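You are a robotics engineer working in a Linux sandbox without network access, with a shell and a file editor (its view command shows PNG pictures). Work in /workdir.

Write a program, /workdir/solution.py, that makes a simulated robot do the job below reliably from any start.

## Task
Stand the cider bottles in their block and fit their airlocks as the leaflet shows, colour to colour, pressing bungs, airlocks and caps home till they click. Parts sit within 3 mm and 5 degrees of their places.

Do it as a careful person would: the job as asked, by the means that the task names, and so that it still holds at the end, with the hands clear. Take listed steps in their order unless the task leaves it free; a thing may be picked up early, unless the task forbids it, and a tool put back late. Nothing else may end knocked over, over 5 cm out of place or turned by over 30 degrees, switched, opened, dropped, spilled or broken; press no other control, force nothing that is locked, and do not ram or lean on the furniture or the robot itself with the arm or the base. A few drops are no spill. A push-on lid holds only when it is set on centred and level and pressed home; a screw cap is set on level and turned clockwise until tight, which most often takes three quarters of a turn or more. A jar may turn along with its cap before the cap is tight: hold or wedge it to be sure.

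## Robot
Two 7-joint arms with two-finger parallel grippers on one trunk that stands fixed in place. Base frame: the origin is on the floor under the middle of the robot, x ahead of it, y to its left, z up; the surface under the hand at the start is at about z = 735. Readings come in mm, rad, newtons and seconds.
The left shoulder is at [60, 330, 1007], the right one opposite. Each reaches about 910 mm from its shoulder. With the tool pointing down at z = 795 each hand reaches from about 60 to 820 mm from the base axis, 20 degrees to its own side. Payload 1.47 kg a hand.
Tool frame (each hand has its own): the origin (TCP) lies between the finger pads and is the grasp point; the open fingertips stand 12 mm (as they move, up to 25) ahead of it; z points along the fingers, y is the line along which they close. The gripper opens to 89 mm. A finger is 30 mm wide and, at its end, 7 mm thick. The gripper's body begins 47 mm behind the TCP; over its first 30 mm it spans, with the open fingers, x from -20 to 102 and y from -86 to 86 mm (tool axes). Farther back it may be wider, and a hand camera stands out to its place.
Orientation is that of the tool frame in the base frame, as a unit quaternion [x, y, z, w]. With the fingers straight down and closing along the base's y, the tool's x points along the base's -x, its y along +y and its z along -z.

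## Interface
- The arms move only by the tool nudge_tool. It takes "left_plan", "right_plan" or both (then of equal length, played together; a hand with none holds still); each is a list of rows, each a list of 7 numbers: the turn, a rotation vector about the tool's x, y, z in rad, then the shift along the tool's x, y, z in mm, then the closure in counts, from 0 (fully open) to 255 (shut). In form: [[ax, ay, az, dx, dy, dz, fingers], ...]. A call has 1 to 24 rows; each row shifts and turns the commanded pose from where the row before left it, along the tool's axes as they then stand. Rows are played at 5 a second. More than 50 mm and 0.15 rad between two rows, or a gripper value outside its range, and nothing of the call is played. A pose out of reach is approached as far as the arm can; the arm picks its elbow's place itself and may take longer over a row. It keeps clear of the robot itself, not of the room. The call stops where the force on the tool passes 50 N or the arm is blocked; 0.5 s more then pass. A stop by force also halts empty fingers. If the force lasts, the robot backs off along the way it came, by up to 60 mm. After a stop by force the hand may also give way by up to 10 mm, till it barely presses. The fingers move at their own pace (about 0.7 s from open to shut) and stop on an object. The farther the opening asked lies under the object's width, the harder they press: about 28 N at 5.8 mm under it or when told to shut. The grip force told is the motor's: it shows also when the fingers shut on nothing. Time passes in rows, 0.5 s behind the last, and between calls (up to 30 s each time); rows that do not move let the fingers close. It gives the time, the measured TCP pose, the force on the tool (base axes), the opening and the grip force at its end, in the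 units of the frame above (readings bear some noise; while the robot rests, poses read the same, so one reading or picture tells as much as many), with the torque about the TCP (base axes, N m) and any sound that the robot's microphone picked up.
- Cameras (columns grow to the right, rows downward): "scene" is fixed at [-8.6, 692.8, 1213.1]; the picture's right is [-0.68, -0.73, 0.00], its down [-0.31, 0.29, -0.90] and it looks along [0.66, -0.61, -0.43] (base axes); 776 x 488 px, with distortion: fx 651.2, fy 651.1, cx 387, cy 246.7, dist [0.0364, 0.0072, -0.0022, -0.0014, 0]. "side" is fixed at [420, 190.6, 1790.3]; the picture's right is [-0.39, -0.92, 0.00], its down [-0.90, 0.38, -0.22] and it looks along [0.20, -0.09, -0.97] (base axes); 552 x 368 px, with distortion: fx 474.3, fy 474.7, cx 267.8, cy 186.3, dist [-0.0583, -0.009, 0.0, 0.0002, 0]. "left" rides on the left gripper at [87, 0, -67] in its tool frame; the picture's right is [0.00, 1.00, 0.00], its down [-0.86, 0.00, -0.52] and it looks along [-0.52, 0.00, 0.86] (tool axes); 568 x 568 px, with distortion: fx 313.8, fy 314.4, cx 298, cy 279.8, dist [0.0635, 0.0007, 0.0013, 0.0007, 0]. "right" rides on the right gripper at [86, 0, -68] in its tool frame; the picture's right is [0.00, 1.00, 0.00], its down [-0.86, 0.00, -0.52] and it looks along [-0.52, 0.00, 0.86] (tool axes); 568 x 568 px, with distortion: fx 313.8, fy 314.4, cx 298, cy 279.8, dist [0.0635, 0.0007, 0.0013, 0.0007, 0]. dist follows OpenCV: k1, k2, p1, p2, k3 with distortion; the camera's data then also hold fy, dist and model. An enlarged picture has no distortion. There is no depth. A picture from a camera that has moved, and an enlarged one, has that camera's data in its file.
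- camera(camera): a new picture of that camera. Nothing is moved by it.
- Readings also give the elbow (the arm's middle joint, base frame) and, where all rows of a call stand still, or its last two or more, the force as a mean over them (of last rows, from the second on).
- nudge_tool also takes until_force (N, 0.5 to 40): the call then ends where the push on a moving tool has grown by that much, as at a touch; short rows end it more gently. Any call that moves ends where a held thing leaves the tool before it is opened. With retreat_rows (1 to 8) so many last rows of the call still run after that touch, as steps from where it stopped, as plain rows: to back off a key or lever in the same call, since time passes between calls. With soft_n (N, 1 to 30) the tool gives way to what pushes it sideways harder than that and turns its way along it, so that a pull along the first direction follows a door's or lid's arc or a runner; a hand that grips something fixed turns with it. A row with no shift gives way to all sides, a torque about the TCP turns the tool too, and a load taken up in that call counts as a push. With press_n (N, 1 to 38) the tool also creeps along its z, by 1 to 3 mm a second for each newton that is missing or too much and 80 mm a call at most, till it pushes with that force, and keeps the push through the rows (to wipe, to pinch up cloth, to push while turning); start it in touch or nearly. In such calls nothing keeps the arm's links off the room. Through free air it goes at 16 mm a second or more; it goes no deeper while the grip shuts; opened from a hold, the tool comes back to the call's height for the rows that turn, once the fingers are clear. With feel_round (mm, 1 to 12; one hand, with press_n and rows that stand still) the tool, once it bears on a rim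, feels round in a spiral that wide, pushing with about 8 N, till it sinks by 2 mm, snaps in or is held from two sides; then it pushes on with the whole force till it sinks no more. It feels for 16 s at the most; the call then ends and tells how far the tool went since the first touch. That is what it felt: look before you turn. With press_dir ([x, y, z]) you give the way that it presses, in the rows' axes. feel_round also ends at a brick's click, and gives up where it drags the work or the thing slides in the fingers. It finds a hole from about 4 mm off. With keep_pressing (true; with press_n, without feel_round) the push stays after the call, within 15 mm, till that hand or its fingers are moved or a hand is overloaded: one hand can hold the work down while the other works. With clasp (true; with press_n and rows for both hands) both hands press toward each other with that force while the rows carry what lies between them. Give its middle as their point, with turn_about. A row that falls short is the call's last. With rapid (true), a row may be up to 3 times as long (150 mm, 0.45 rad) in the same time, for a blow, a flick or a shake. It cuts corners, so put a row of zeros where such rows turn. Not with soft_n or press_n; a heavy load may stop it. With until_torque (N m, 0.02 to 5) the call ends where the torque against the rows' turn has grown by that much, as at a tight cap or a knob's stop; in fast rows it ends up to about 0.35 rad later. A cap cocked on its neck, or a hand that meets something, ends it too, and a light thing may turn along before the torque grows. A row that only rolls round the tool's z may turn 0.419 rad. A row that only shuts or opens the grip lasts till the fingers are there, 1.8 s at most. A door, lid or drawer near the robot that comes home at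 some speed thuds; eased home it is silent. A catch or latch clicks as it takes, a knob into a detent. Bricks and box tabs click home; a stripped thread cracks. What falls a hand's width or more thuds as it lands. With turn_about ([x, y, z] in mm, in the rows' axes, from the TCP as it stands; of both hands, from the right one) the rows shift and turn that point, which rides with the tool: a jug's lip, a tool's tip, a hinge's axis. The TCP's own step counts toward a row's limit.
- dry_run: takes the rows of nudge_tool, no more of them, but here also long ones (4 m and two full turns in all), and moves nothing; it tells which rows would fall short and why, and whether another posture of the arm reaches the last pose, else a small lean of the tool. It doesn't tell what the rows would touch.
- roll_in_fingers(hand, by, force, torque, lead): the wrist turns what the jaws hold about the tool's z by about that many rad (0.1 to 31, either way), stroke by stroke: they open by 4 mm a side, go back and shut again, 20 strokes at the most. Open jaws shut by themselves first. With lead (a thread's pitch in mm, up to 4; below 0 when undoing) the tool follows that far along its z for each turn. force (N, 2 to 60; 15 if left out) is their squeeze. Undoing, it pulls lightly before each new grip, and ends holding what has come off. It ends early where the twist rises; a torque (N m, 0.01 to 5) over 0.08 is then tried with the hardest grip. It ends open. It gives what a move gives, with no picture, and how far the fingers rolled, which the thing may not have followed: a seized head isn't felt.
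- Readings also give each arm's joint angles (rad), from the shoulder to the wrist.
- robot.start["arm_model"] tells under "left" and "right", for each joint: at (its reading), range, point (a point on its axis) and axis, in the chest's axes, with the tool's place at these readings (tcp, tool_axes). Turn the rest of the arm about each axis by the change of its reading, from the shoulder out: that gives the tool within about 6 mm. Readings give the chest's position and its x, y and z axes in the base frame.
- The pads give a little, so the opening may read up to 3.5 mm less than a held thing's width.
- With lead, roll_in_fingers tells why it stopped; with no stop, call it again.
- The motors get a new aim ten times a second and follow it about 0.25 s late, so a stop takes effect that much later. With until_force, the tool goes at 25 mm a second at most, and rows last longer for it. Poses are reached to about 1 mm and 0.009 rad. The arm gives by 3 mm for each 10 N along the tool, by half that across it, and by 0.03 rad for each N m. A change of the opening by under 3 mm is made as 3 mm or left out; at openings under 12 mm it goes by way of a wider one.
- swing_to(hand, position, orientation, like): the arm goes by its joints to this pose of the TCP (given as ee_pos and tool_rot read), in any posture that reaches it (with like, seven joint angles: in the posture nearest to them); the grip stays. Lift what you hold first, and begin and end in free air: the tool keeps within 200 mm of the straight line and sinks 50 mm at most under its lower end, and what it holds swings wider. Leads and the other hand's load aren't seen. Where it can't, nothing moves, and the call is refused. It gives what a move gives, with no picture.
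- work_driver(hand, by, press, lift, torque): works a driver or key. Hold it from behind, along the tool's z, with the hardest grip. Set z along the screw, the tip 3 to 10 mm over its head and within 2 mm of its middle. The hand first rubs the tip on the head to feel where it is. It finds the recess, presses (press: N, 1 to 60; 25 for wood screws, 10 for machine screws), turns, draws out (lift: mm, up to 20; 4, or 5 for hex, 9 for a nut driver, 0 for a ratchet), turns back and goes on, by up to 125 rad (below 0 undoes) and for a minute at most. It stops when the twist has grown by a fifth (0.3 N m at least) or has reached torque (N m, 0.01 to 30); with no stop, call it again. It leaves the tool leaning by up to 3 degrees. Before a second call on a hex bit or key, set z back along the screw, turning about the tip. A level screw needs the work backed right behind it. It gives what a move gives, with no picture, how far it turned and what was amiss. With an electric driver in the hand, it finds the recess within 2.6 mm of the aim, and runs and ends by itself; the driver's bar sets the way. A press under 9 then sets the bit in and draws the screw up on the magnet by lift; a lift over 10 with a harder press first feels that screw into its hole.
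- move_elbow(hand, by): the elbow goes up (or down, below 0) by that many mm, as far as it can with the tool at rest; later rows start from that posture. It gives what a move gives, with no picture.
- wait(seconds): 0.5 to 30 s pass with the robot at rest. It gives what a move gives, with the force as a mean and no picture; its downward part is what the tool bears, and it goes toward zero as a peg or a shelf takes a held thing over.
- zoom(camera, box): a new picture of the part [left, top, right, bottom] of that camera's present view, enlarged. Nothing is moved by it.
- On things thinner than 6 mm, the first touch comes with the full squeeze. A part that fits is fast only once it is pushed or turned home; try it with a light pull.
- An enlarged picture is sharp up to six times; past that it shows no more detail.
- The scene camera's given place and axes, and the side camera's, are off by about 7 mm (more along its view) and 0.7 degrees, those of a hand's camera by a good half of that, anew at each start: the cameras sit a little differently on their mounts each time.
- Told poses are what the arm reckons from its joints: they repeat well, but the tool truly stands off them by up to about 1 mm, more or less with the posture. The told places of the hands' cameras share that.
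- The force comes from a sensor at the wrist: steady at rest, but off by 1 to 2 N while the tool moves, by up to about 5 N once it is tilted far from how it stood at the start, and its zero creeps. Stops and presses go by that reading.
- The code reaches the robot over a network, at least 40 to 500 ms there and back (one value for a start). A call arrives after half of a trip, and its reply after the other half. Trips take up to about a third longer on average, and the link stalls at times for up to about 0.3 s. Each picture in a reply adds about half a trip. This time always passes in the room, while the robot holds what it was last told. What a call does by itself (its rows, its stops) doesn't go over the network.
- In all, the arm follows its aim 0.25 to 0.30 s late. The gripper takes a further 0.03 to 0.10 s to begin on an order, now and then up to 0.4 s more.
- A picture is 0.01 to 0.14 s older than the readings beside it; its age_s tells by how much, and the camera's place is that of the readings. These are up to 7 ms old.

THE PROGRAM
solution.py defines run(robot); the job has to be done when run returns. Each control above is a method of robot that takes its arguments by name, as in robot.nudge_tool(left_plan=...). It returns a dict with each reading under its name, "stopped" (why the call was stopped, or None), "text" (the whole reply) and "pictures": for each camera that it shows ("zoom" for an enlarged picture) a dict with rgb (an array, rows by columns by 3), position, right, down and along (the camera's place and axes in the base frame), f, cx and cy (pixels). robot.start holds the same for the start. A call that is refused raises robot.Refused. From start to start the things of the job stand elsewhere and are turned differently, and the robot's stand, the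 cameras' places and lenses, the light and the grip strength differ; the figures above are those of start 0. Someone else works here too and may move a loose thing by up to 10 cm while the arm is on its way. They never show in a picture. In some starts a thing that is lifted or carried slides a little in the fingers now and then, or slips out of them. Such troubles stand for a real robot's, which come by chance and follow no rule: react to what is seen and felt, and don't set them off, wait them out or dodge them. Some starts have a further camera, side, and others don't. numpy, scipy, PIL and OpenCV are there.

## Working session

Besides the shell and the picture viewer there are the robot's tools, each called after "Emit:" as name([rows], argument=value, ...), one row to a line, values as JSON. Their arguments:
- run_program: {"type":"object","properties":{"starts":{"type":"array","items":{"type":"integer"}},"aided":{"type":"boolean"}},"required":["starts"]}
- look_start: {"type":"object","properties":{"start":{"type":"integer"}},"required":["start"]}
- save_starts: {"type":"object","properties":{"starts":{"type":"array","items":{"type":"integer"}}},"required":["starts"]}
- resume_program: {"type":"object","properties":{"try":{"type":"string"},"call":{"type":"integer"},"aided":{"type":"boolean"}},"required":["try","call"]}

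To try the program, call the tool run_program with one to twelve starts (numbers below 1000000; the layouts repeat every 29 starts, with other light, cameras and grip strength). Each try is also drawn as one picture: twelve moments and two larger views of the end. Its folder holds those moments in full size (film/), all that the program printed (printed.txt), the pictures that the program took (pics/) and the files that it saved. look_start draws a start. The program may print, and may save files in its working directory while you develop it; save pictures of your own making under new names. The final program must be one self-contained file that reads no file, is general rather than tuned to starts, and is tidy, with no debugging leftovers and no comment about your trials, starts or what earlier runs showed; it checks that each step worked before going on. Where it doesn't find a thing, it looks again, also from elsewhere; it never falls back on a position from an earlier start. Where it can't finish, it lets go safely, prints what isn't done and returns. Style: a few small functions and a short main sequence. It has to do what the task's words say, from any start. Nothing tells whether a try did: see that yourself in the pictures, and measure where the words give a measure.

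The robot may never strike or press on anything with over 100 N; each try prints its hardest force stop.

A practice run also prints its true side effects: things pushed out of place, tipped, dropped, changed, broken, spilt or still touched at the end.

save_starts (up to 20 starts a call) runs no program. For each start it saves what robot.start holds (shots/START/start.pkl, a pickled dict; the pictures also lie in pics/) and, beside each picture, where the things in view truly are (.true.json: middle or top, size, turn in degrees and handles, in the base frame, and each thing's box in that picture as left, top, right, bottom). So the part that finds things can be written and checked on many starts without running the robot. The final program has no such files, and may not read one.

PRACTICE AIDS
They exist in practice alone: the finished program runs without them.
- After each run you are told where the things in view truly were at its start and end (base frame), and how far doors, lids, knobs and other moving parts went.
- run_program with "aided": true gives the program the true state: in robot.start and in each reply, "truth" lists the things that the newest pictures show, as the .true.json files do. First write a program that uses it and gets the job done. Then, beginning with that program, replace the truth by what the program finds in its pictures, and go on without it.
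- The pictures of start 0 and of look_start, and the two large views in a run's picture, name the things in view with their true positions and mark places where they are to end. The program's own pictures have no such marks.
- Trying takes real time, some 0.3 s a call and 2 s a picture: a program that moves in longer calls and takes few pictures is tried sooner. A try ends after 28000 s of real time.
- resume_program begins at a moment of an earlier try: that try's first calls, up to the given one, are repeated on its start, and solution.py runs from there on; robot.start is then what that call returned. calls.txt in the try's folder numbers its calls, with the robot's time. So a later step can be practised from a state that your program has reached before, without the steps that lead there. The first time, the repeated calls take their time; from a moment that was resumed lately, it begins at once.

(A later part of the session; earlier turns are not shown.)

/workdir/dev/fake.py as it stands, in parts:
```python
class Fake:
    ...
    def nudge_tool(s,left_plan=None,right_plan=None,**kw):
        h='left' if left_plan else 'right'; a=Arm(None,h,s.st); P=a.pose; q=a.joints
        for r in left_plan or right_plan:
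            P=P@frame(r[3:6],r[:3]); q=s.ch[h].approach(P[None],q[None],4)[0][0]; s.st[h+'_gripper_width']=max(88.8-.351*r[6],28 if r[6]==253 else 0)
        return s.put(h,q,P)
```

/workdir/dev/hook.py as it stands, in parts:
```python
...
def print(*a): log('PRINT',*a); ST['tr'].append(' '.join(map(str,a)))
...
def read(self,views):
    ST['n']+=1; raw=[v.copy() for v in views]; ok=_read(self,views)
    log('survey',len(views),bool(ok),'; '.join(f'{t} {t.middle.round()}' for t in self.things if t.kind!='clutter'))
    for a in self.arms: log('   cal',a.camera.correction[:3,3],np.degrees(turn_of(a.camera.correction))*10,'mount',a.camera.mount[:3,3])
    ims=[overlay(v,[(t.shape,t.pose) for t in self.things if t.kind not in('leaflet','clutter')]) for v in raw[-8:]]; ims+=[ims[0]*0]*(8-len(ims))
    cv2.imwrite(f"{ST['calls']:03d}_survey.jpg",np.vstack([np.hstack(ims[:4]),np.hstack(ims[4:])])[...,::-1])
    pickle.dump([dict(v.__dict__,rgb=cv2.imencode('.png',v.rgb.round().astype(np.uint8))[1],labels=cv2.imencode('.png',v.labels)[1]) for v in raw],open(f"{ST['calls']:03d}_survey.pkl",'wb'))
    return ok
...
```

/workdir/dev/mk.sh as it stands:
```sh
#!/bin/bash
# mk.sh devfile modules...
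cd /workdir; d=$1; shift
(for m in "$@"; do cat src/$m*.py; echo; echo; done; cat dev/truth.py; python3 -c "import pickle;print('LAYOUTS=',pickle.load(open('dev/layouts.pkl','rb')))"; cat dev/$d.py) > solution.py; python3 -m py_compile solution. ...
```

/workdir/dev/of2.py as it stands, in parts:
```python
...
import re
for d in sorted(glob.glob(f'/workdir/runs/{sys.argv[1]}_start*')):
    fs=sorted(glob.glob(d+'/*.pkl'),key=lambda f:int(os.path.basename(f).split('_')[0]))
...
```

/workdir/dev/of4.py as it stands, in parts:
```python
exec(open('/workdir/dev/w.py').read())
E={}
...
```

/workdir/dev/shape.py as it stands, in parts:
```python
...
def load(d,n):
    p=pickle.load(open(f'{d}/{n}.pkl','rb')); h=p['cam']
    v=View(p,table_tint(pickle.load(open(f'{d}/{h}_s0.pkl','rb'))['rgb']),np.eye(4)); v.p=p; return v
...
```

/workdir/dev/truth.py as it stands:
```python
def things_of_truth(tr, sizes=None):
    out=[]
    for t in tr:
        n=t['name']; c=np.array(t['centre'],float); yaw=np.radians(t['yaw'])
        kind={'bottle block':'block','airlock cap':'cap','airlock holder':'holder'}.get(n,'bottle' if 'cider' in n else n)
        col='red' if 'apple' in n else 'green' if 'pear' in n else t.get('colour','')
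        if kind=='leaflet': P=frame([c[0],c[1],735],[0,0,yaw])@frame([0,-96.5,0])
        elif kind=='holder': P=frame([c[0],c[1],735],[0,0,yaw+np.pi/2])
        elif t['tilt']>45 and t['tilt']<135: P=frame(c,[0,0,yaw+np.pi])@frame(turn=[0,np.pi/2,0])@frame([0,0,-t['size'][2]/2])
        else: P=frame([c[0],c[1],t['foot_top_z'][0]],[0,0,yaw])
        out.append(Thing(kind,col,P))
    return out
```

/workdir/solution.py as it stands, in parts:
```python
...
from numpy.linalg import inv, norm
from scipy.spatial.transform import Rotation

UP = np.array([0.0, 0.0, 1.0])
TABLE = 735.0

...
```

View /workdir/m.png

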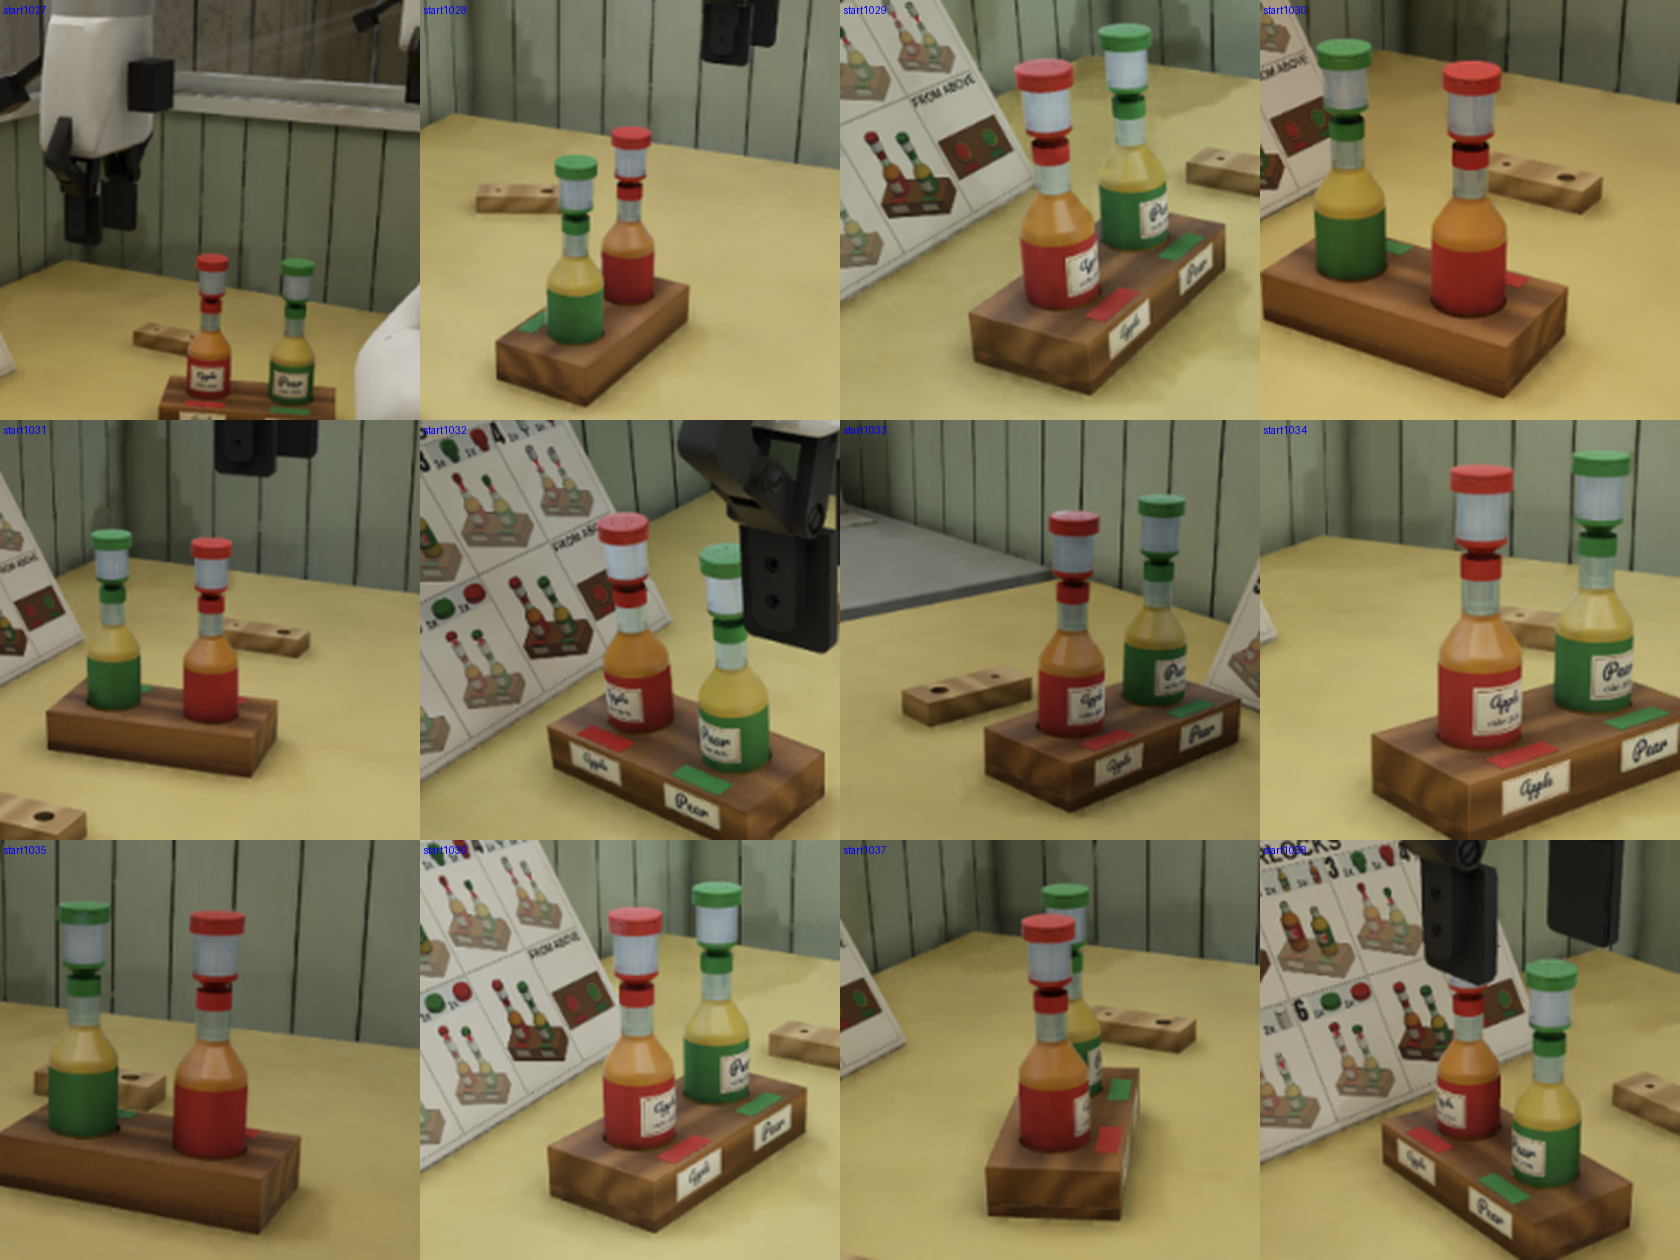

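```bash
cd /workdir; cat > dev/of5.py <<'E'
exec(open('/workdir/dev/w.py').read())
for d in sorted(glob.glob(f'/workdir/runs/{sys.argv[1]}_start*')):
    fs=sorted(glob.glob(d+'/*.pkl'),key=lambda f:int(os.path.basename(f).split('_')[0]))
    fs=[f for f in fs if 'survey' not in f]; S={}
    for f in fs[-26:]:
        tr=pickle.load(open(f,'rb'))['truth']
        for t in tr:
            if t['name']=='float' and t['centre'][2]==942:
                a=[u for u in tr if u['name']=='airlock' and norm(np.subtract(u['centre'],t['centre']))<20]
                if a:
                    key=tuple(np.round(np.array(a[0]['centre'][:2])/30)); s=f"{np.subtract(t['centre'],a[0]['centre'])[:2].astype(int)}y{t['yaw']:.0f}@{np.array(a[0]['centre'][:2],int)}"
                    if not S.get(key) or S[key][-1]!=s: S.setdefault(key,[]).append(s)
    for v in S.values(): print(d[-7:],' > '.join(v))
E
OMP_NUM_THREADS=1 python3 dev/of5.py 024; tail -95 runs/030_start1036/calls.txt | head -60 | tr '\n' ';'; ls runs/030_start1036/pics | tail -40 | tr '\n' ' '
```

```text
_start0 [ 0 -1]y-36@[685 146] > [ 0 -1]y-37@[684 146] > [ 1 -1]y-37@[684 146]
_start0 [ 1 -1]y14@[672  34] > [0 1]y15@[672  33]
start11 [ 0 -1]y128@[539  14] > [-1 -1]y128@[540  14]
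start11 [-1  0]y115@[439  63] > [0 0]y115@[439  63] > [-1  0]y115@[439  63] > [0 1]y114@[439  62]
start14 [1 0]y122@[641  97] > [1 1]y123@[641  96]
start14 [-1  0]y-89@[641 -16] > [-1  0]y-88@[641 -16] > [0 0]y-88@[641 -16] > [1 0]y-88@[641 -16]
start15 [0 1]y137@[761  99]
start15 [-1  0]y-89@[647  96]
start17 [ 0 -1]y58@[713  54] > [-1 -1]y58@[714  54]
start17 [-1  0]y103@[603  63]
start23 [-1  0]y-80@[755  70] > [-1  1]y-79@[755  70]
start23 [ 0 -1]y49@[643  78] > [0 0]y49@[643  77]
start24 [0 1]y-83@[491 -30] > [0 0]y-83@[491 -29]
start24 [0 1]y28@[ 440 -131] > [0 0]y29@[ 440 -131]
start25 [ 0 -1]y-64@[ 738 -141] > [ 0 -1]y-65@[ 738 -141]
start25 [-1  0]y45@[ 626 -143] > [-1  0]y45@[ 627 -143]
start26 [-1 -1]y177@[577 -95]
start26 [-1  0]y-179@[598  16] > [0 0]y-179@[598  16]
_start3 [1 1]y24@[ 634 -118] > [1 0]y24@[ 634 -117]
_start3 [-1  1]y18@[ 745 -124] > [-2  0]y18@[ 746 -123]
_start5 [1 0]y63@[581  36]
_start5 [0 0]y-160@[471  60] > [1 0]y-160@[471  60]
_start9 [1 0]y-9@[ 555 -111]
_start9 [-1  1]y147@[ 467 -179] > [-1  0]y147@[ 467 -178] > [-1  1]y147@[ 467 -179] > [-1  1]y148@[ 467 -179]
_start9 [0 0]y-9@[ 556 -111]
340 525.7 s nudge_tool;341 527.1 s nudge_tool;342 527.4 s zoom;343 529.8 s swing_to;344 531.4 s swing_to;345 532.9 s swing_to;346 533.0 s zoom;347 534.5 s swing_to;348 535.5 s nudge_tool;349 535.6 s zoom;350 536.7 s nudge_tool;351 539.7 s nudge_tool;352 541.2 s nudge_tool;353 542.6 s nudge_tool;354 543.6 s nudge_tool;355 545.3 s nudge_tool;356 545.4 s zoom;357 547.0 s nudge_tool;358 548.3 s swing_to;359 550.1 s swing_to;360 551.9 s swing_to;361 553.4 s swing_to;362 553.5 s zoom;363 554.5 s nudge_tool;364 557.6 s nudge_tool;365 557.7 s zoom;366 559.4 s nudge_tool;367 560.9 s nudge_tool;368 561.0 s zoom;369 563.0 s swing_to;370 565.1 s swing_to;371 567.2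 s swing_to;372 569.4 s swing_to;373 571.1 s swing_to;374 571.2 s zoom;375 572.7 s swing_to;376 573.9 s nudge_tool;377 574.0 s zoom;378 575.1 s nudge_tool;379 577.1 s nudge_tool;380 578.9 s nudge_tool;381 580.2 s nudge_tool;382 580.3 s zoom;383 582.6 s swing_to;384 582.6 s zoom;385 584.0 s swing_to;386 585.3 s nudge_tool;387 585.4 s zoom;388 586.5 s nudge_tool;389 588.4 s nudge_tool;390 591.4 s nudge_tool;391 593.6 s nudge_tool;392 595.8 s nudge_tool;393 598.1 s nudge_tool;394 600.3 s nudge_tool;395 602.1 s nudge_tool;396 603.5 s nudge_tool;397 604.5 s nudge_tool;398 606.0 s nudge_tool;399 606.1 s zoom;381_zoom.json 381_zoom.png 384_zoom.json 384_zoom.png 388_zoom.json 388_zoom.png 391_zoom.json 391_zoom.png 399_zoom.json 399_zoom.png 405_zoom.json 405_zoom.png 408_zoom.json 408_zoom.png 411_zoom.json 411_zoom.png 417_zoom.json 417_zoom.png 421_zoom.json 421_zoom.png 426_zoom.json 426_zoom.png 428_zoom.json 428_zoom.png 431_zoom.json 431_zoom.png 444_zoom.json 444_zoom.png 452_zoom.json 452_zoom.png 455_zoom.json 455_zoom.png 458_zoom.json 458_zoom.png 464_zoom.json 464_zoom.png 467_zoom.json 467_zoom.png 479_zoom.json 479_zoom.png 
```

```bash
cd /workdir; python3 - <<'P'
import glob,json,cv2,numpy as np
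rows=[]
for s in (1036,1032):
    fs=sorted(glob.glob(f'/workdir/runs/030_start{s}/pics/*zoom.png'))[-30:-8]
    ims=[]
    for f in fs:
        im=cv2.resize(cv2.imread(f),(180,180),interpolation=cv2.INTER_AREA); cv2.putText(im,f[-12:-9],(2,14),0,.5,(255,255,0)); ims.append(im)
    rows+= [np.hstack(ims[:11]),np.hstack(ims[11:])]
cv2.imwrite('/workdir/m.png',np.vstack(rows))
P
```

```text
(no output)
```

View /workdir/m.png

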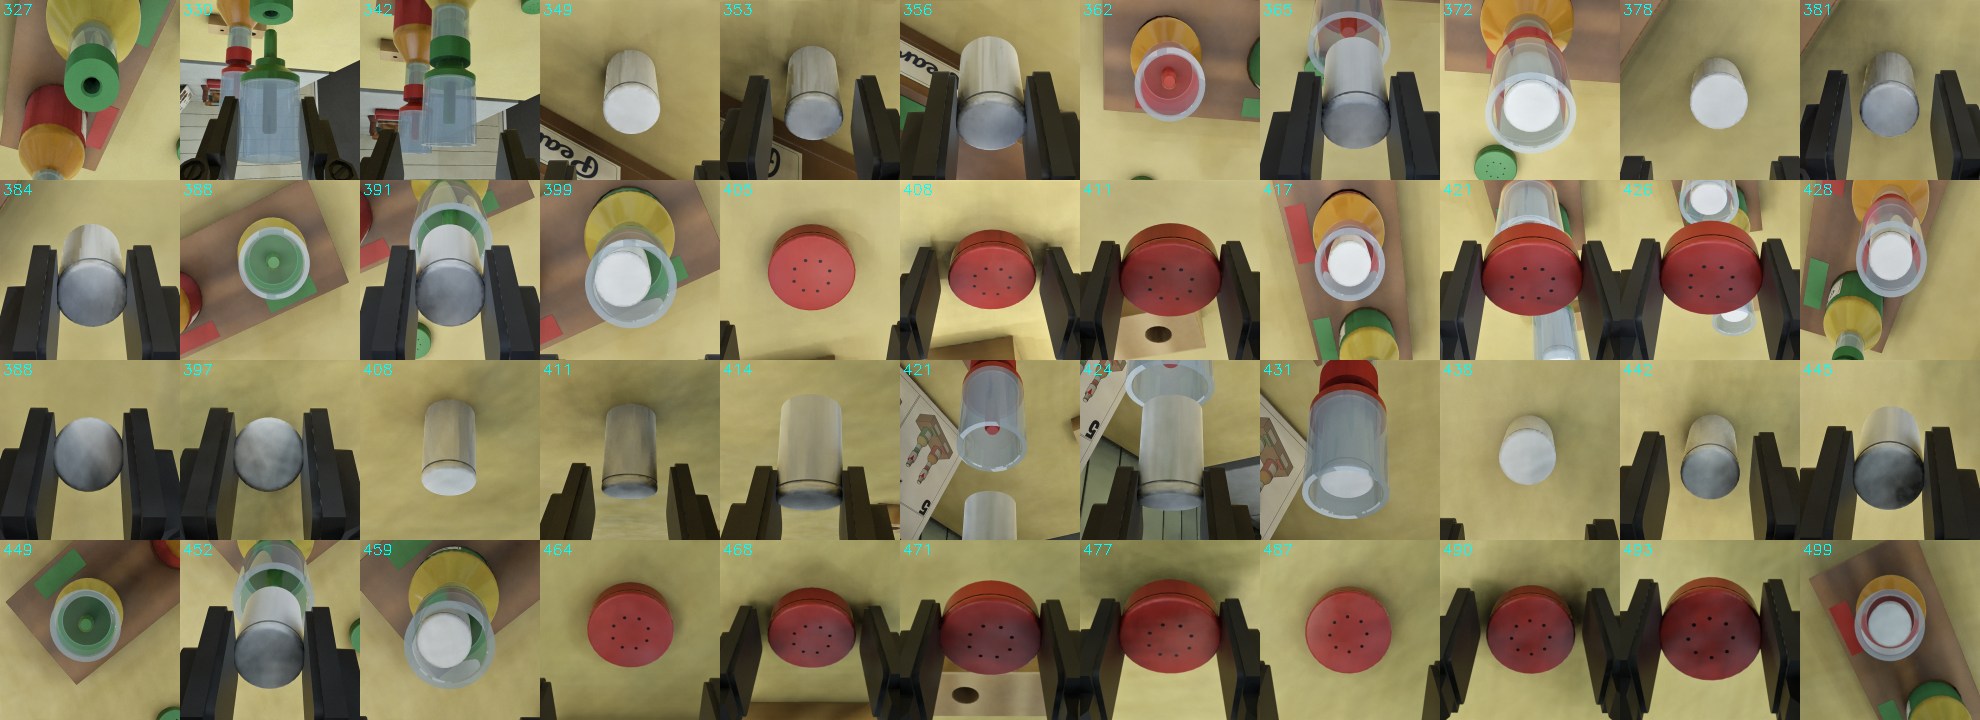

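```bash
cd /workdir; python3 - <<'P'
import glob
for s,want in ((1036,(365,372,391,399)),(1032,(424,431,452,459))):
    fs=sorted(glob.glob(f'/workdir/runs/030_start{s}/pics/*zoom.png'))
    calls=[l.split() for l in open(f'/workdir/runs/030_start{s}/calls.txt')]
    z=[c for c in calls if c[-1]=='zoom']
    print(len(fs),len(z))
    for f,c in zip(fs,z):
        if int(f[-12:-9]) in want:
            i=int(c[0]); print(f[-12:],c,[(d[1],d[-1][:5]) for d in calls[i:i+7]])
P
grep -h "grip float" runs/024*/log.txt | grep -o " w[0-9.]*" | sort | uniq -c | tr '\n' ';'; ls dev/*.py | xargs grep -l "let_go\|open_to" | tr '\n' ' '; cat dev/mkr.sh; for r in runs/022* runs/023* runs/025*; do echo $r; tail -12 $r/printed.txt | cut -c1-200; done
```

```text
85 85
365_zoom.png ['324', '502.8', 's', 'zoom'] [('504.0', 'nudge'), ('506.8', 'nudge'), ('508.2', 'nudge'), ('509.8', 'nudge'), ('510.9', 'nudge'), ('512.4', 'nudge'), ('512.5', 'zoom')]
372_zoom.png ['331', '512.5', 's', 'zoom'] [('515.1', 'nudge'), ('516.7', 'swing'), ('518.5', 'swing'), ('520.3', 'swing'), ('520.4', 'zoom'), ('521.4', 'nudge'), ('524.4', 'nudge')]
391_zoom.png ['349', '535.6', 's', 'zoom'] [('536.7', 'nudge'), ('539.7', 'nudge'), ('541.2', 'nudge'), ('542.6', 'nudge'), ('543.6', 'nudge'), ('545.3', 'nudge'), ('545.4', 'zoom')]
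399_zoom.png ['356', '545.4', 's', 'zoom'] [('547.0', 'nudge'), ('548.3', 'swing'), ('550.1', 'swing'), ('551.9', 'swing'), ('553.4', 'swing'), ('553.5', 'zoom'), ('554.5', 'nudge')]
95 95
424_zoom.png ['381', '579.4', 's', 'zoom'] [('580.7', 'nudge'), ('583.6', 'nudge'), ('585.0', 'nudge'), ('586.4', 'nudge'), ('587.4', 'nudge'), ('589.1', 'nudge'), ('589.2', 'zoom')]
431_zoom.png ['388', '589.2', 's', 'zoom'] [('592.8', 'nudge'), ('594.5', 'swing'), ('596.4', 'swing'), ('598.1', 'swing'), ('599.9', 'swing'), ('601.3', 'swing'), ('601.4', 'zoom')]
452_zoom.png ['408', '615.4', 's', 'zoom'] [('616.5', 'nudge'), ('619.4', 'nudge'), ('620.8', 'nudge'), ('622.1', 'nudge'), ('623.2', 'nudge'), ('624.9', 'nudge'), ('625.0', 'zoom')]
459_zoom.png ['415', '625.0', 's', 'zoom'] [('628.5', 'swing'), ('629.6', 'nudge'), ('631.7', 'swing'), ('633.5', 'swing'), ('633.6', 'zoom'), ('634.8', 'nudge'), ('637.8', 'nudge')]
      3  w21.8;      3  w21.9;      4  w22.1;      6  w22.3;     13  w22.4;      8  w22.5;      5  w22.6;      8  w22.8;dev/final_v1.py dev/final_v2.py dev/hook.py dev/x1.py dev/x2.py dev/x6.py dev/x7.py #!/bin/bash
cd /workdir; s=$1; shift; dev/mk.sh "$@"; python3 -c "
import pickle;d=pickle.load(open('shots/$s/start.pkl','rb'));print('START=',{'arm_model':d['arm_model']})" >> solution.py
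runs/022_start2
CRASH .py", line 1706, in <lambda>
    L=lambda:_locate(arm,part,[],table_play(part,1))
             ~~~~~~~^^^^^^^^^^^^^^^^^^^^^^^^^^^^^^^^
  File "solution.py", line 1160, in locate
    raise Trouble(f'the {thing} is not where it was expected')
<run_path>.Trouble: the float is not where it was expected

calls 39 
runs/022_start22
CRASH .py", line 1706, in <lambda>
    L=lambda:_locate(arm,part,[],table_play(part,1))
             ~~~~~~~^^^^^^^^^^^^^^^^^^^^^^^^^^^^^^^^
  File "solution.py", line 1160, in locate
    raise Trouble(f'the {thing} is not where it was expected')
<run_path>.Trouble: the float is not where it was expected

calls 48 
runs/022_start27
CRASH .py", line 1706, in <lambda>
    L=lambda:_locate(arm,part,[],table_play(part,1))
             ~~~~~~~^^^^^^^^^^^^^^^^^^^^^^^^^^^^^^^^
  File "solution.py", line 1160, in locate
    raise Trouble(f'the {thing} is not where it was expected')
<run_path>.Trouble: the float is not where it was expected

calls 45 
runs/023_start22
calls 427 
runs/023_start27
calls 461 
runs/023_start4
calls 380 
runs/025_start15
calls 606 
runs/025_start23
calls 612 
runs/025_start26
calls 620 
runs/025_start9
calls 403 
```

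```bash
cd /workdir; cat > dev/rel.py <<'E'
import numpy as np, cv2
def run(robot):
    r=robot.start
    hand=min(('left','right'),key=lambda h:r[h+'_ee_pos'][2])
    def state(tag,r):
        z=robot.zoom(camera=hand,box=[198,280,398,480]); T=z.get('truth') or []
        p=np.array(r[hand+'_ee_pos']); near=lambda n:min([t for t in T if t['name']==n],key=lambda t:np.linalg.norm(np.array(t['centre'])-p),default=None)
        f,a=near('float'),near('airlock')
        print(tag,'t',r['time_s'],'w',r[hand+'_gripper_width'],'gf',r[hand+'_gripper_force'],'p',p,'float',f and np.subtract(f['centre'],a['centre']),f and f['tilt'],r.get('heard'))
    def opening(w): return int(np.clip(round((88.8-w)/.351),0,255))
    def go(*ws): return robot.nudge_tool(**{hand+'_plan':[[0]*6+[opening(w)] for w in ws]})
    w=r[hand+'_gripper_width']; print(hand,r[hand+'_tool_rot']); state('start',r)
    for ws in STAGES(w): state(np.round(ws,1),go(*ws))
E
(cat dev/rel.py; echo "STAGES=lambda w:[[w-2.4],[w+.8],[w+4]]") > solution.py
```

```text
(no output)
```

Emit:
resume_program(try="030_start1036", call=351, aided=true)

```text
start 1036: the program ran to its end; ended at 544 s after 7 calls; force stops 0; side effects: cider pear airlock is still touched; picture: runs/031_start1036/film.png
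truly, at the start (base frame, mm): bottle block middle [648.0, 86.0, 758.0], turned -95.0 degrees; apple cider bottle middle [685.0, 283.0, 810.0], turned -74.0 degrees; float middle [552.0, 47.0, 752.0], turned 51.0 degrees; pear cider bottle middle [735.0, -107.0, 810.0], turned -51.0 degrees; float middle [660.0, -69.0, 752.0], turned -146.0 degrees; bung middle [746.0, 379.0, 750.0], turned 115.0 degrees; airlock middle [688.0, 458.0, 753.0], turned 9.0 degrees; airlock cap middle [577.0, 299.0, 741.0], turned -41.0 degrees; bung middle [766.0, 90.0, 750.0], turned -4.0 degrees; airlock middle [479.0, -2.0, 753.0], turned -70.0 degrees; airlock cap middle [486.0, 169.0, 741.0], turned -34.0 degrees; airlock holder middle [644.0, -210.0, 748.0], turned -90.0 degrees; airlock holder middle [644.0, 390.0, 748.0], turned -90.0 degrees
truly, at the end (base frame, mm): bottle block middle [649.0, 85.0, 758.0], turned -95.0 degrees; apple cider bottle middle [659.0, 140.0, 822.0], turned -95.0 degrees; float middle [659.0, 139.0, 942.0], turned -157.0 degrees; pear cider bottle middle [650.0, 28.0, 822.0], turned -94.0 degrees; float middle [651.0, 30.0, 943.0], turned 153.0 degrees; bung middle [659.0, 140.0, 896.0], turned -175.0 degrees; airlock middle [659.0, 140.0, 928.0], turned 83.0 degrees; airlock cap middle [577.0, 299.0, 741.0], turned -41.0 degrees; bung middle [649.0, 28.0, 896.0], turned -19.0 degrees; airlock middle [649.0, 28.0, 929.0], turned -68.0 degrees; airlock cap middle [486.0, 169.0, 741.0], turned -34.0 degrees; leaflet middle [939.0, 64.0, 868.0], turned -86.0 degrees; airlock holder middle [644.0, -210.0, 748.0], turned -90.0 degrees; airlock holder middle [644.0, 390.0, 748.0], turned -90.0 degrees
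left [0.956, -0.259, 0.134, 0.034]
start t 539.7 w 22.3 gf 27.8 p [645.2  31.8 996.3] float [ 0.  0. 34.] 1 None
[19.9] t 541.2 w 22.3 gf 16.0 p [645.2  31.8 996.2] float [ 0.  0. 33.] 0 None
[23.1] t 542.8 w 23.6 gf 0.1 p [645.2  32.4 996.3] float [ 1.  2. 14.] 0 None
[26.3] t 544.3 w 26.5 gf 0.0 p [645.2  32.5 996.2] float [ 2.  2. 14.] 0 None
```

```bash
cd /workdir; python3 - <<'P'
s=open('dev/rel.py').read()
s=s.replace("'p',p,","'p',p,'F',r[hand+'_force'],")
s=s.replace("    for ws in STAGES","""    from scipy.spatial.transform import Rotation
    R=Rotation.from_quat(r[hand+'_tool_rot']).as_matrix(); print('y axis',R[:,1].round(2),'x',R[:,0].round(2))
    if RAISE: state('up',robot.nudge_tool(**{hand+'_plan':[[0,0,0,*(R[2]*RAISE).tolist(),253]]}))
    for ws in STAGES""")
open('dev/rel.py','w').write(s)
P
(cat dev/rel.py; echo "RAISE=3;STAGES=lambda w:[[w-2.4],[w+.8],[w+4]]") > solution.py
```

```text
(no output)
```

Emit:
resume_program(try="030_start1036", call=351, aided=true)

```text
start 1036: the program ran to its end; ended at 545 s after 9 calls; force stops 0; side effects: none; picture: runs/032_start1036/film.png
truly, at the start (base frame, mm): bottle block middle [648.0, 86.0, 758.0], turned -95.0 degrees; apple cider bottle middle [685.0, 283.0, 810.0], turned -74.0 degrees; float middle [552.0, 47.0, 752.0], turned 51.0 degrees; pear cider bottle middle [735.0, -107.0, 810.0], turned -51.0 degrees; float middle [660.0, -69.0, 752.0], turned -146.0 degrees; bung middle [746.0, 379.0, 750.0], turned 115.0 degrees; airlock middle [688.0, 458.0, 753.0], turned 9.0 degrees; airlock cap middle [577.0, 299.0, 741.0], turned -41.0 degrees; bung middle [766.0, 90.0, 750.0], turned -4.0 degrees; airlock middle [479.0, -2.0, 753.0], turned -70.0 degrees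; airlock cap middle [486.0, 169.0, 741.0], turned -34.0 degrees; airlock holder middle [644.0, -210.0, 748.0], turned -90.0 degrees; airlock holder middle [644.0, 390.0, 748.0], turned -90.0 degrees
truly, at the end (base frame, mm): bottle block middle [649.0, 85.0, 758.0], turned -95.0 degrees; apple cider bottle middle [659.0, 140.0, 822.0], turned -95.0 degrees; float middle [659.0, 139.0, 942.0], turned -157.0 degrees; pear cider bottle middle [650.0, 29.0, 822.0], turned -95.0 degrees; float middle [651.0, 29.0, 942.0], turned 153.0 degrees; bung middle [659.0, 140.0, 896.0], turned -175.0 degrees; airlock middle [659.0, 140.0, 928.0], turned 83.0 degrees; airlock cap middle [577.0, 299.0, 741.0], turned -41.0 degrees; bung middle [650.0, 29.0, 896.0], turned -19.0 degrees; airlock middle [650.0, 29.0, 928.0], turned -68.0 degrees; airlock cap middle [486.0, 169.0, 741.0], turned -34.0 degrees; leaflet middle [939.0, 64.0, 868.0], turned -86.0 degrees; airlock holder middle [644.0, -210.0, 748.0], turned -90.0 degrees; airlock holder middle [644.0, 390.0, 748.0], turned -90.0 degrees
left [0.956, -0.259, 0.134, 0.034]
start t 539.7 w 22.3 gf 27.8 p [645.2  31.8 996.3] F [-0.6, 0.1, 1.9] float [ 0.  0. 34.] 1 None
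y axis [-0.5  -0.86 -0.  ] x [ 0.83 -0.49  0.27]
up t 541.0 w 22.3 gf 27.9 p [645.   31.8 997.9] F [-0.3, 0.1, 0.1] float [ 0.  0. 35.] 1 None
[19.9] t 542.5 w 22.3 gf 16.6 p [645.1  31.8 998.3] F [-0.4, 0.2, 0.1] float [ 0.  0. 36.] 1 None
[23.1] t 544.0 w 23.6 gf 0.1 p [645.   31.8 998.4] F [-0.4, 0.1, 0.1] float [ 1.  0. 14.] 0 None
[26.3] t 545.0 w 26.8 gf 0.0 p [645.1  31.8 998.4] F [-0.4, 0.3, 0.3] float [ 1.  0. 14.] 0 None
```

Emit:
resume_program(try="030_start1032", call=410, aided=true)

```text
start 1032: the program ran to its end; ended at 626 s after 9 calls; force stops 0; side effects: none; picture: runs/033_start1032/film.png
truly, at the start (base frame, mm): bottle block middle [658.0, 65.0, 758.0], turned 175.0 degrees; apple cider bottle middle [474.0, 83.0, 810.0], turned -50.0 degrees; float middle [431.0, 211.0, 752.0], turned 147.0 degrees; pear cider bottle middle [509.0, -193.0, 810.0], turned -69.0 degrees; float middle [771.0, -252.0, 752.0], turned 4.0 degrees; bung middle [774.0, 229.0, 750.0], turned -86.0 degrees; airlock middle [716.0, 207.0, 753.0], turned -104.0 degrees; airlock cap middle [630.0, 387.0, 741.0], turned 18.0 degrees; bung middle [643.0, -88.0, 750.0], turned -128.0 degrees; airlock middle [691.0, -188.0, 753.0], turned -37.0 degrees; airlock cap middle [580.0, -104.0, 741.0], turned 171.0 degrees; airlock holder middle [644.0, 290.0, 748.0], turned -90.0 degrees
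truly, at the end (base frame, mm): bottle block middle [658.0, 65.0, 758.0], turned 175.0 degrees; apple cider bottle middle [714.0, 53.0, 822.0], turned 175.0 degrees; float middle [600.0, 67.0, 942.0], turned 119.0 degrees; pear cider bottle middle [602.0, 65.0, 822.0], turned 174.0 degrees; float middle [713.0, 53.0, 942.0], turned -11.0 degrees; bung middle [714.0, 53.0, 896.0], turned -100.0 degrees; airlock middle [714.0, 53.0, 928.0], turned 78.0 degrees; airlock cap middle [630.0, 387.0, 741.0], turned 18.0 degrees; bung middle [602.0, 65.0, 896.0], turned -159.0 degrees; airlock middle [602.0, 65.0, 928.0], turned -120.0 degrees; airlock cap middle [580.0, -104.0, 741.0], turned 171.0 degrees; airlock holder middle [644.0, 290.0, 748.0], turned -90.0 degrees; leaflet middle [959.0, 20.0, 868.0], turned -90.0 degrees
right [0.916, 0.38, 0.119, -0.051]
start t 619.4 w 22.5 gf 27.6 p [598.1  63.7 995.7] F [0.1, -0.3, 0.5] float [-1.  1. 34.] 1 None
y axis [ 0.71 -0.71 -0.  ] x [0.68 0.68 0.26]
up t 620.7 w 22.5 gf 28.2 p [598.1  63.6 998.5] F [-0.1, -0.1, 0.7] float [-1.  1. 36.] 1 None
[20.1] t 622.2 w 22.5 gf 16.9 p [598.   63.6 998.4] F [-0.1, -0.1, 0.7] float [-1.  1. 36.] 1 None
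[23.3] t 623.8 w 23.7 gf 0.0 p [598.1  63.6 998.4] F [-0.1, 0.0, 0.7] float [-2.  2. 14.] 0 None
[26.5] t 625.4 w 26.7 gf 0.1 p [598.5  62.5 998.5] F [0.2, -0.1, 0.4] float [-2.  2. 14.] 0 None
```

```bash
cd /workdir; cp dev/final_v2.py solution.py; wc -l solution.py src/*; cat dev/mkf.sh; cat dev/rel.py; cat src/g_bench.py
```

```text
  1742 solution.py
    88 src/a_head.py
   118 src/b_things.py
   210 src/c_vision.py
   172 src/c_world.py
   172 src/d_arm.py
   311 src/e_plan.py
   182 src/f_look.py
    96 src/g_bench.py
   378 src/h_job.py
  3469 total
#!/bin/bash
# final build
cd /workdir; python3 - <<'P'
import glob
open('solution.py','w').write('\n\n\n'.join(open(m).read().strip('\n') for m in sorted(glob.glob('src/*.py')))+'\n')
P
python3 -m py_compile solution.py
import numpy as np, cv2
def run(robot):
    r=robot.start
    hand=min(('left','right'),key=lambda h:r[h+'_ee_pos'][2])
    def state(tag,r):
        z=robot.zoom(camera=hand,box=[198,280,398,480]); T=z.get('truth') or []
        p=np.array(r[hand+'_ee_pos']); near=lambda n:min([t for t in T if t['name']==n],key=lambda t:np.linalg.norm(np.array(t['centre'])-p),default=None)
        f,a=near('float'),near('airlock')
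        print(tag,'t',r['time_s'],'w',r[hand+'_gripper_width'],'gf',r[hand+'_gripper_force'],'p',p,'F',r[hand+'_force'],'float',f and np.subtract(f['centre'],a['centre']),f and f['tilt'],r.get('heard'))
    def opening(w): return int(np.clip(round((88.8-w)/.351),0,255))
    def go(*ws): return robot.nudge_tool(**{hand+'_plan':[[0]*6+[opening(w)] for w in ws]})
    w=r[hand+'_gripper_width']; print(hand,r[hand+'_tool_rot']); state('start',r)
    from scipy.spatial.transform import Rotation
    R=Rotation.from_quat(r[hand+'_tool_rot']).as_matrix(); print('y axis',R[:,1].round(2),'x',R[:,0].round(2))
    if RAISE: state('up',robot.nudge_tool(**{hand+'_plan':[[0,0,0,*(R[2]*RAISE).tolist(),253]]}))
    for ws in STAGES(w): state(np.round(ws,1),go(*ws))
# ---------------------------------------------------------------- the bench

COLOURS = ('red', 'green')
# The leaflet's steps: each part, what takes it, that thing's height and the depth to which the part goes in.
STEPS = {'bottle': ('block', 46, 34), 'bung': ('bottle', 150, 16), 'airlock': ('bung', 30, 20),
         'float': ('airlock', 75, 41), 'cap': ('airlock', 75, 9)}
FLOAT_FALL = 19
SOUGHT = [('bottle', 'red'), ('bottle', 'green'), ('holder', ''), ('holder', ''),
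          *itertools.product(('airlock', 'cap', 'bung'), COLOURS), ('float', ''), ('float', '')]


class Bench:
    """What is known of the table: the block, the parts fitted on it, the loose things and the leaflet."""

    def __init__(self, arms):
        self.arms, self.block, self.doubted = arms, None, None
        self.fitted, self.unclicked, self.faced = {}, [], []
        self.others = [Thing('clutter', '', frame((300, 0, TABLE)))]

    @property
    def things(self):
        return [thing for thing in (self.block, *self.fitted.values(), *self.others) if thing]

    def stack(self, colour):
        return [part for (_, side), part in self.fitted.items() if side == colour]

    def socket(self, kind, colour):
        return self.fitted.get((STEPS[kind][0], colour), self.block)

    def mouth(self, kind, colour):
        """The middle of the opening that takes this part."""
        hole = HOLES[colour] if kind == 'bottle' else 0
        return apply(self.socket(kind, colour).pose, hole + STEPS[kind][1] * UP)

    def seat(self, kind, colour):
        return frame(self.mouth(kind, colour) - STEPS[kind][2] * UP)

    def release(self, kind, colour):
        """Where the hand lets go of the part: a float falls the last of the way."""
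        return shifted(self.seat(kind, colour), FLOAT_FALL * (kind == 'float') * UP)

    def loose(self, kind, colour):
        """The part for this side; of the floats, the nearer one."""
        parts = [part for part in self.others if part.kind == kind and part.colour in (colour, '')]
        if not parts:
            raise Trouble(f'no {colour} {kind} is to be seen')
        return min(parts, key=lambda part: norm(part.middle - self.mouth(kind, colour)))

    def enter(self, part, colour):
        part.pose = self.seat(part.kind, colour)
        self.others.remove(part)
        self.fitted[part.kind, colour] = part

    def confirm(self, arm, thing, *how):
        """Locates a thing of the assembly; if it is not in its place, the next survey seeks it on the table."""
        self.doubted = thing
        view = locate(arm, thing, *how)
        self.doubted = None
        return view

    def survey(self, thorough):
        """Finds everything anew, with a second round of views if asked or if something is not well seen."""
        views = []
        for lookouts in (LOOKOUTS, MORE_LOOKOUTS):
            views += [view for arm in self.arms for view in tour(arm, lookouts, self.things)]
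            if self.read([view.copy() for view in views]) and not thorough:
                break
        self.doubted = None
        if not self.block:
            raise Trouble('the block is not to be seen')

    def read(self, views):
        """Takes the things' poses from the views; tells whether all were found, and the loose parts seen whole."""
        block, leaflet = find('block', '', views, []), find_leaflet(views)
        if not block:
            return False
        for part in self.fitted.values():
            part.pose = block.pose @ inv(self.block.pose) @ part.pose
        self.block, self.others = block, [leaflet] if leaflet else []
        for thing in self.things:
            explain(thing, views)
        missing = list(SOUGHT)
        for part in self.fitted.values():
            missing.remove((part.kind, part.colour))
        for kind, colour in list(missing):
            thing = find(kind, colour, views, self.things)
            if thing:
                missing.remove((kind, colour))
                self.others.append(thing)
                explain(thing, views)
        for place, part in list(self.fitted.items()):
            fallen = part is self.doubted and find(part.kind, part.colour, views, self.things)
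            if fallen:
                del self.fitted[place]
                self.others.append(fallen)
        return leaflet and not missing and all(is_shown(part, views) for part in self.others if part.kind in STEPS)
```

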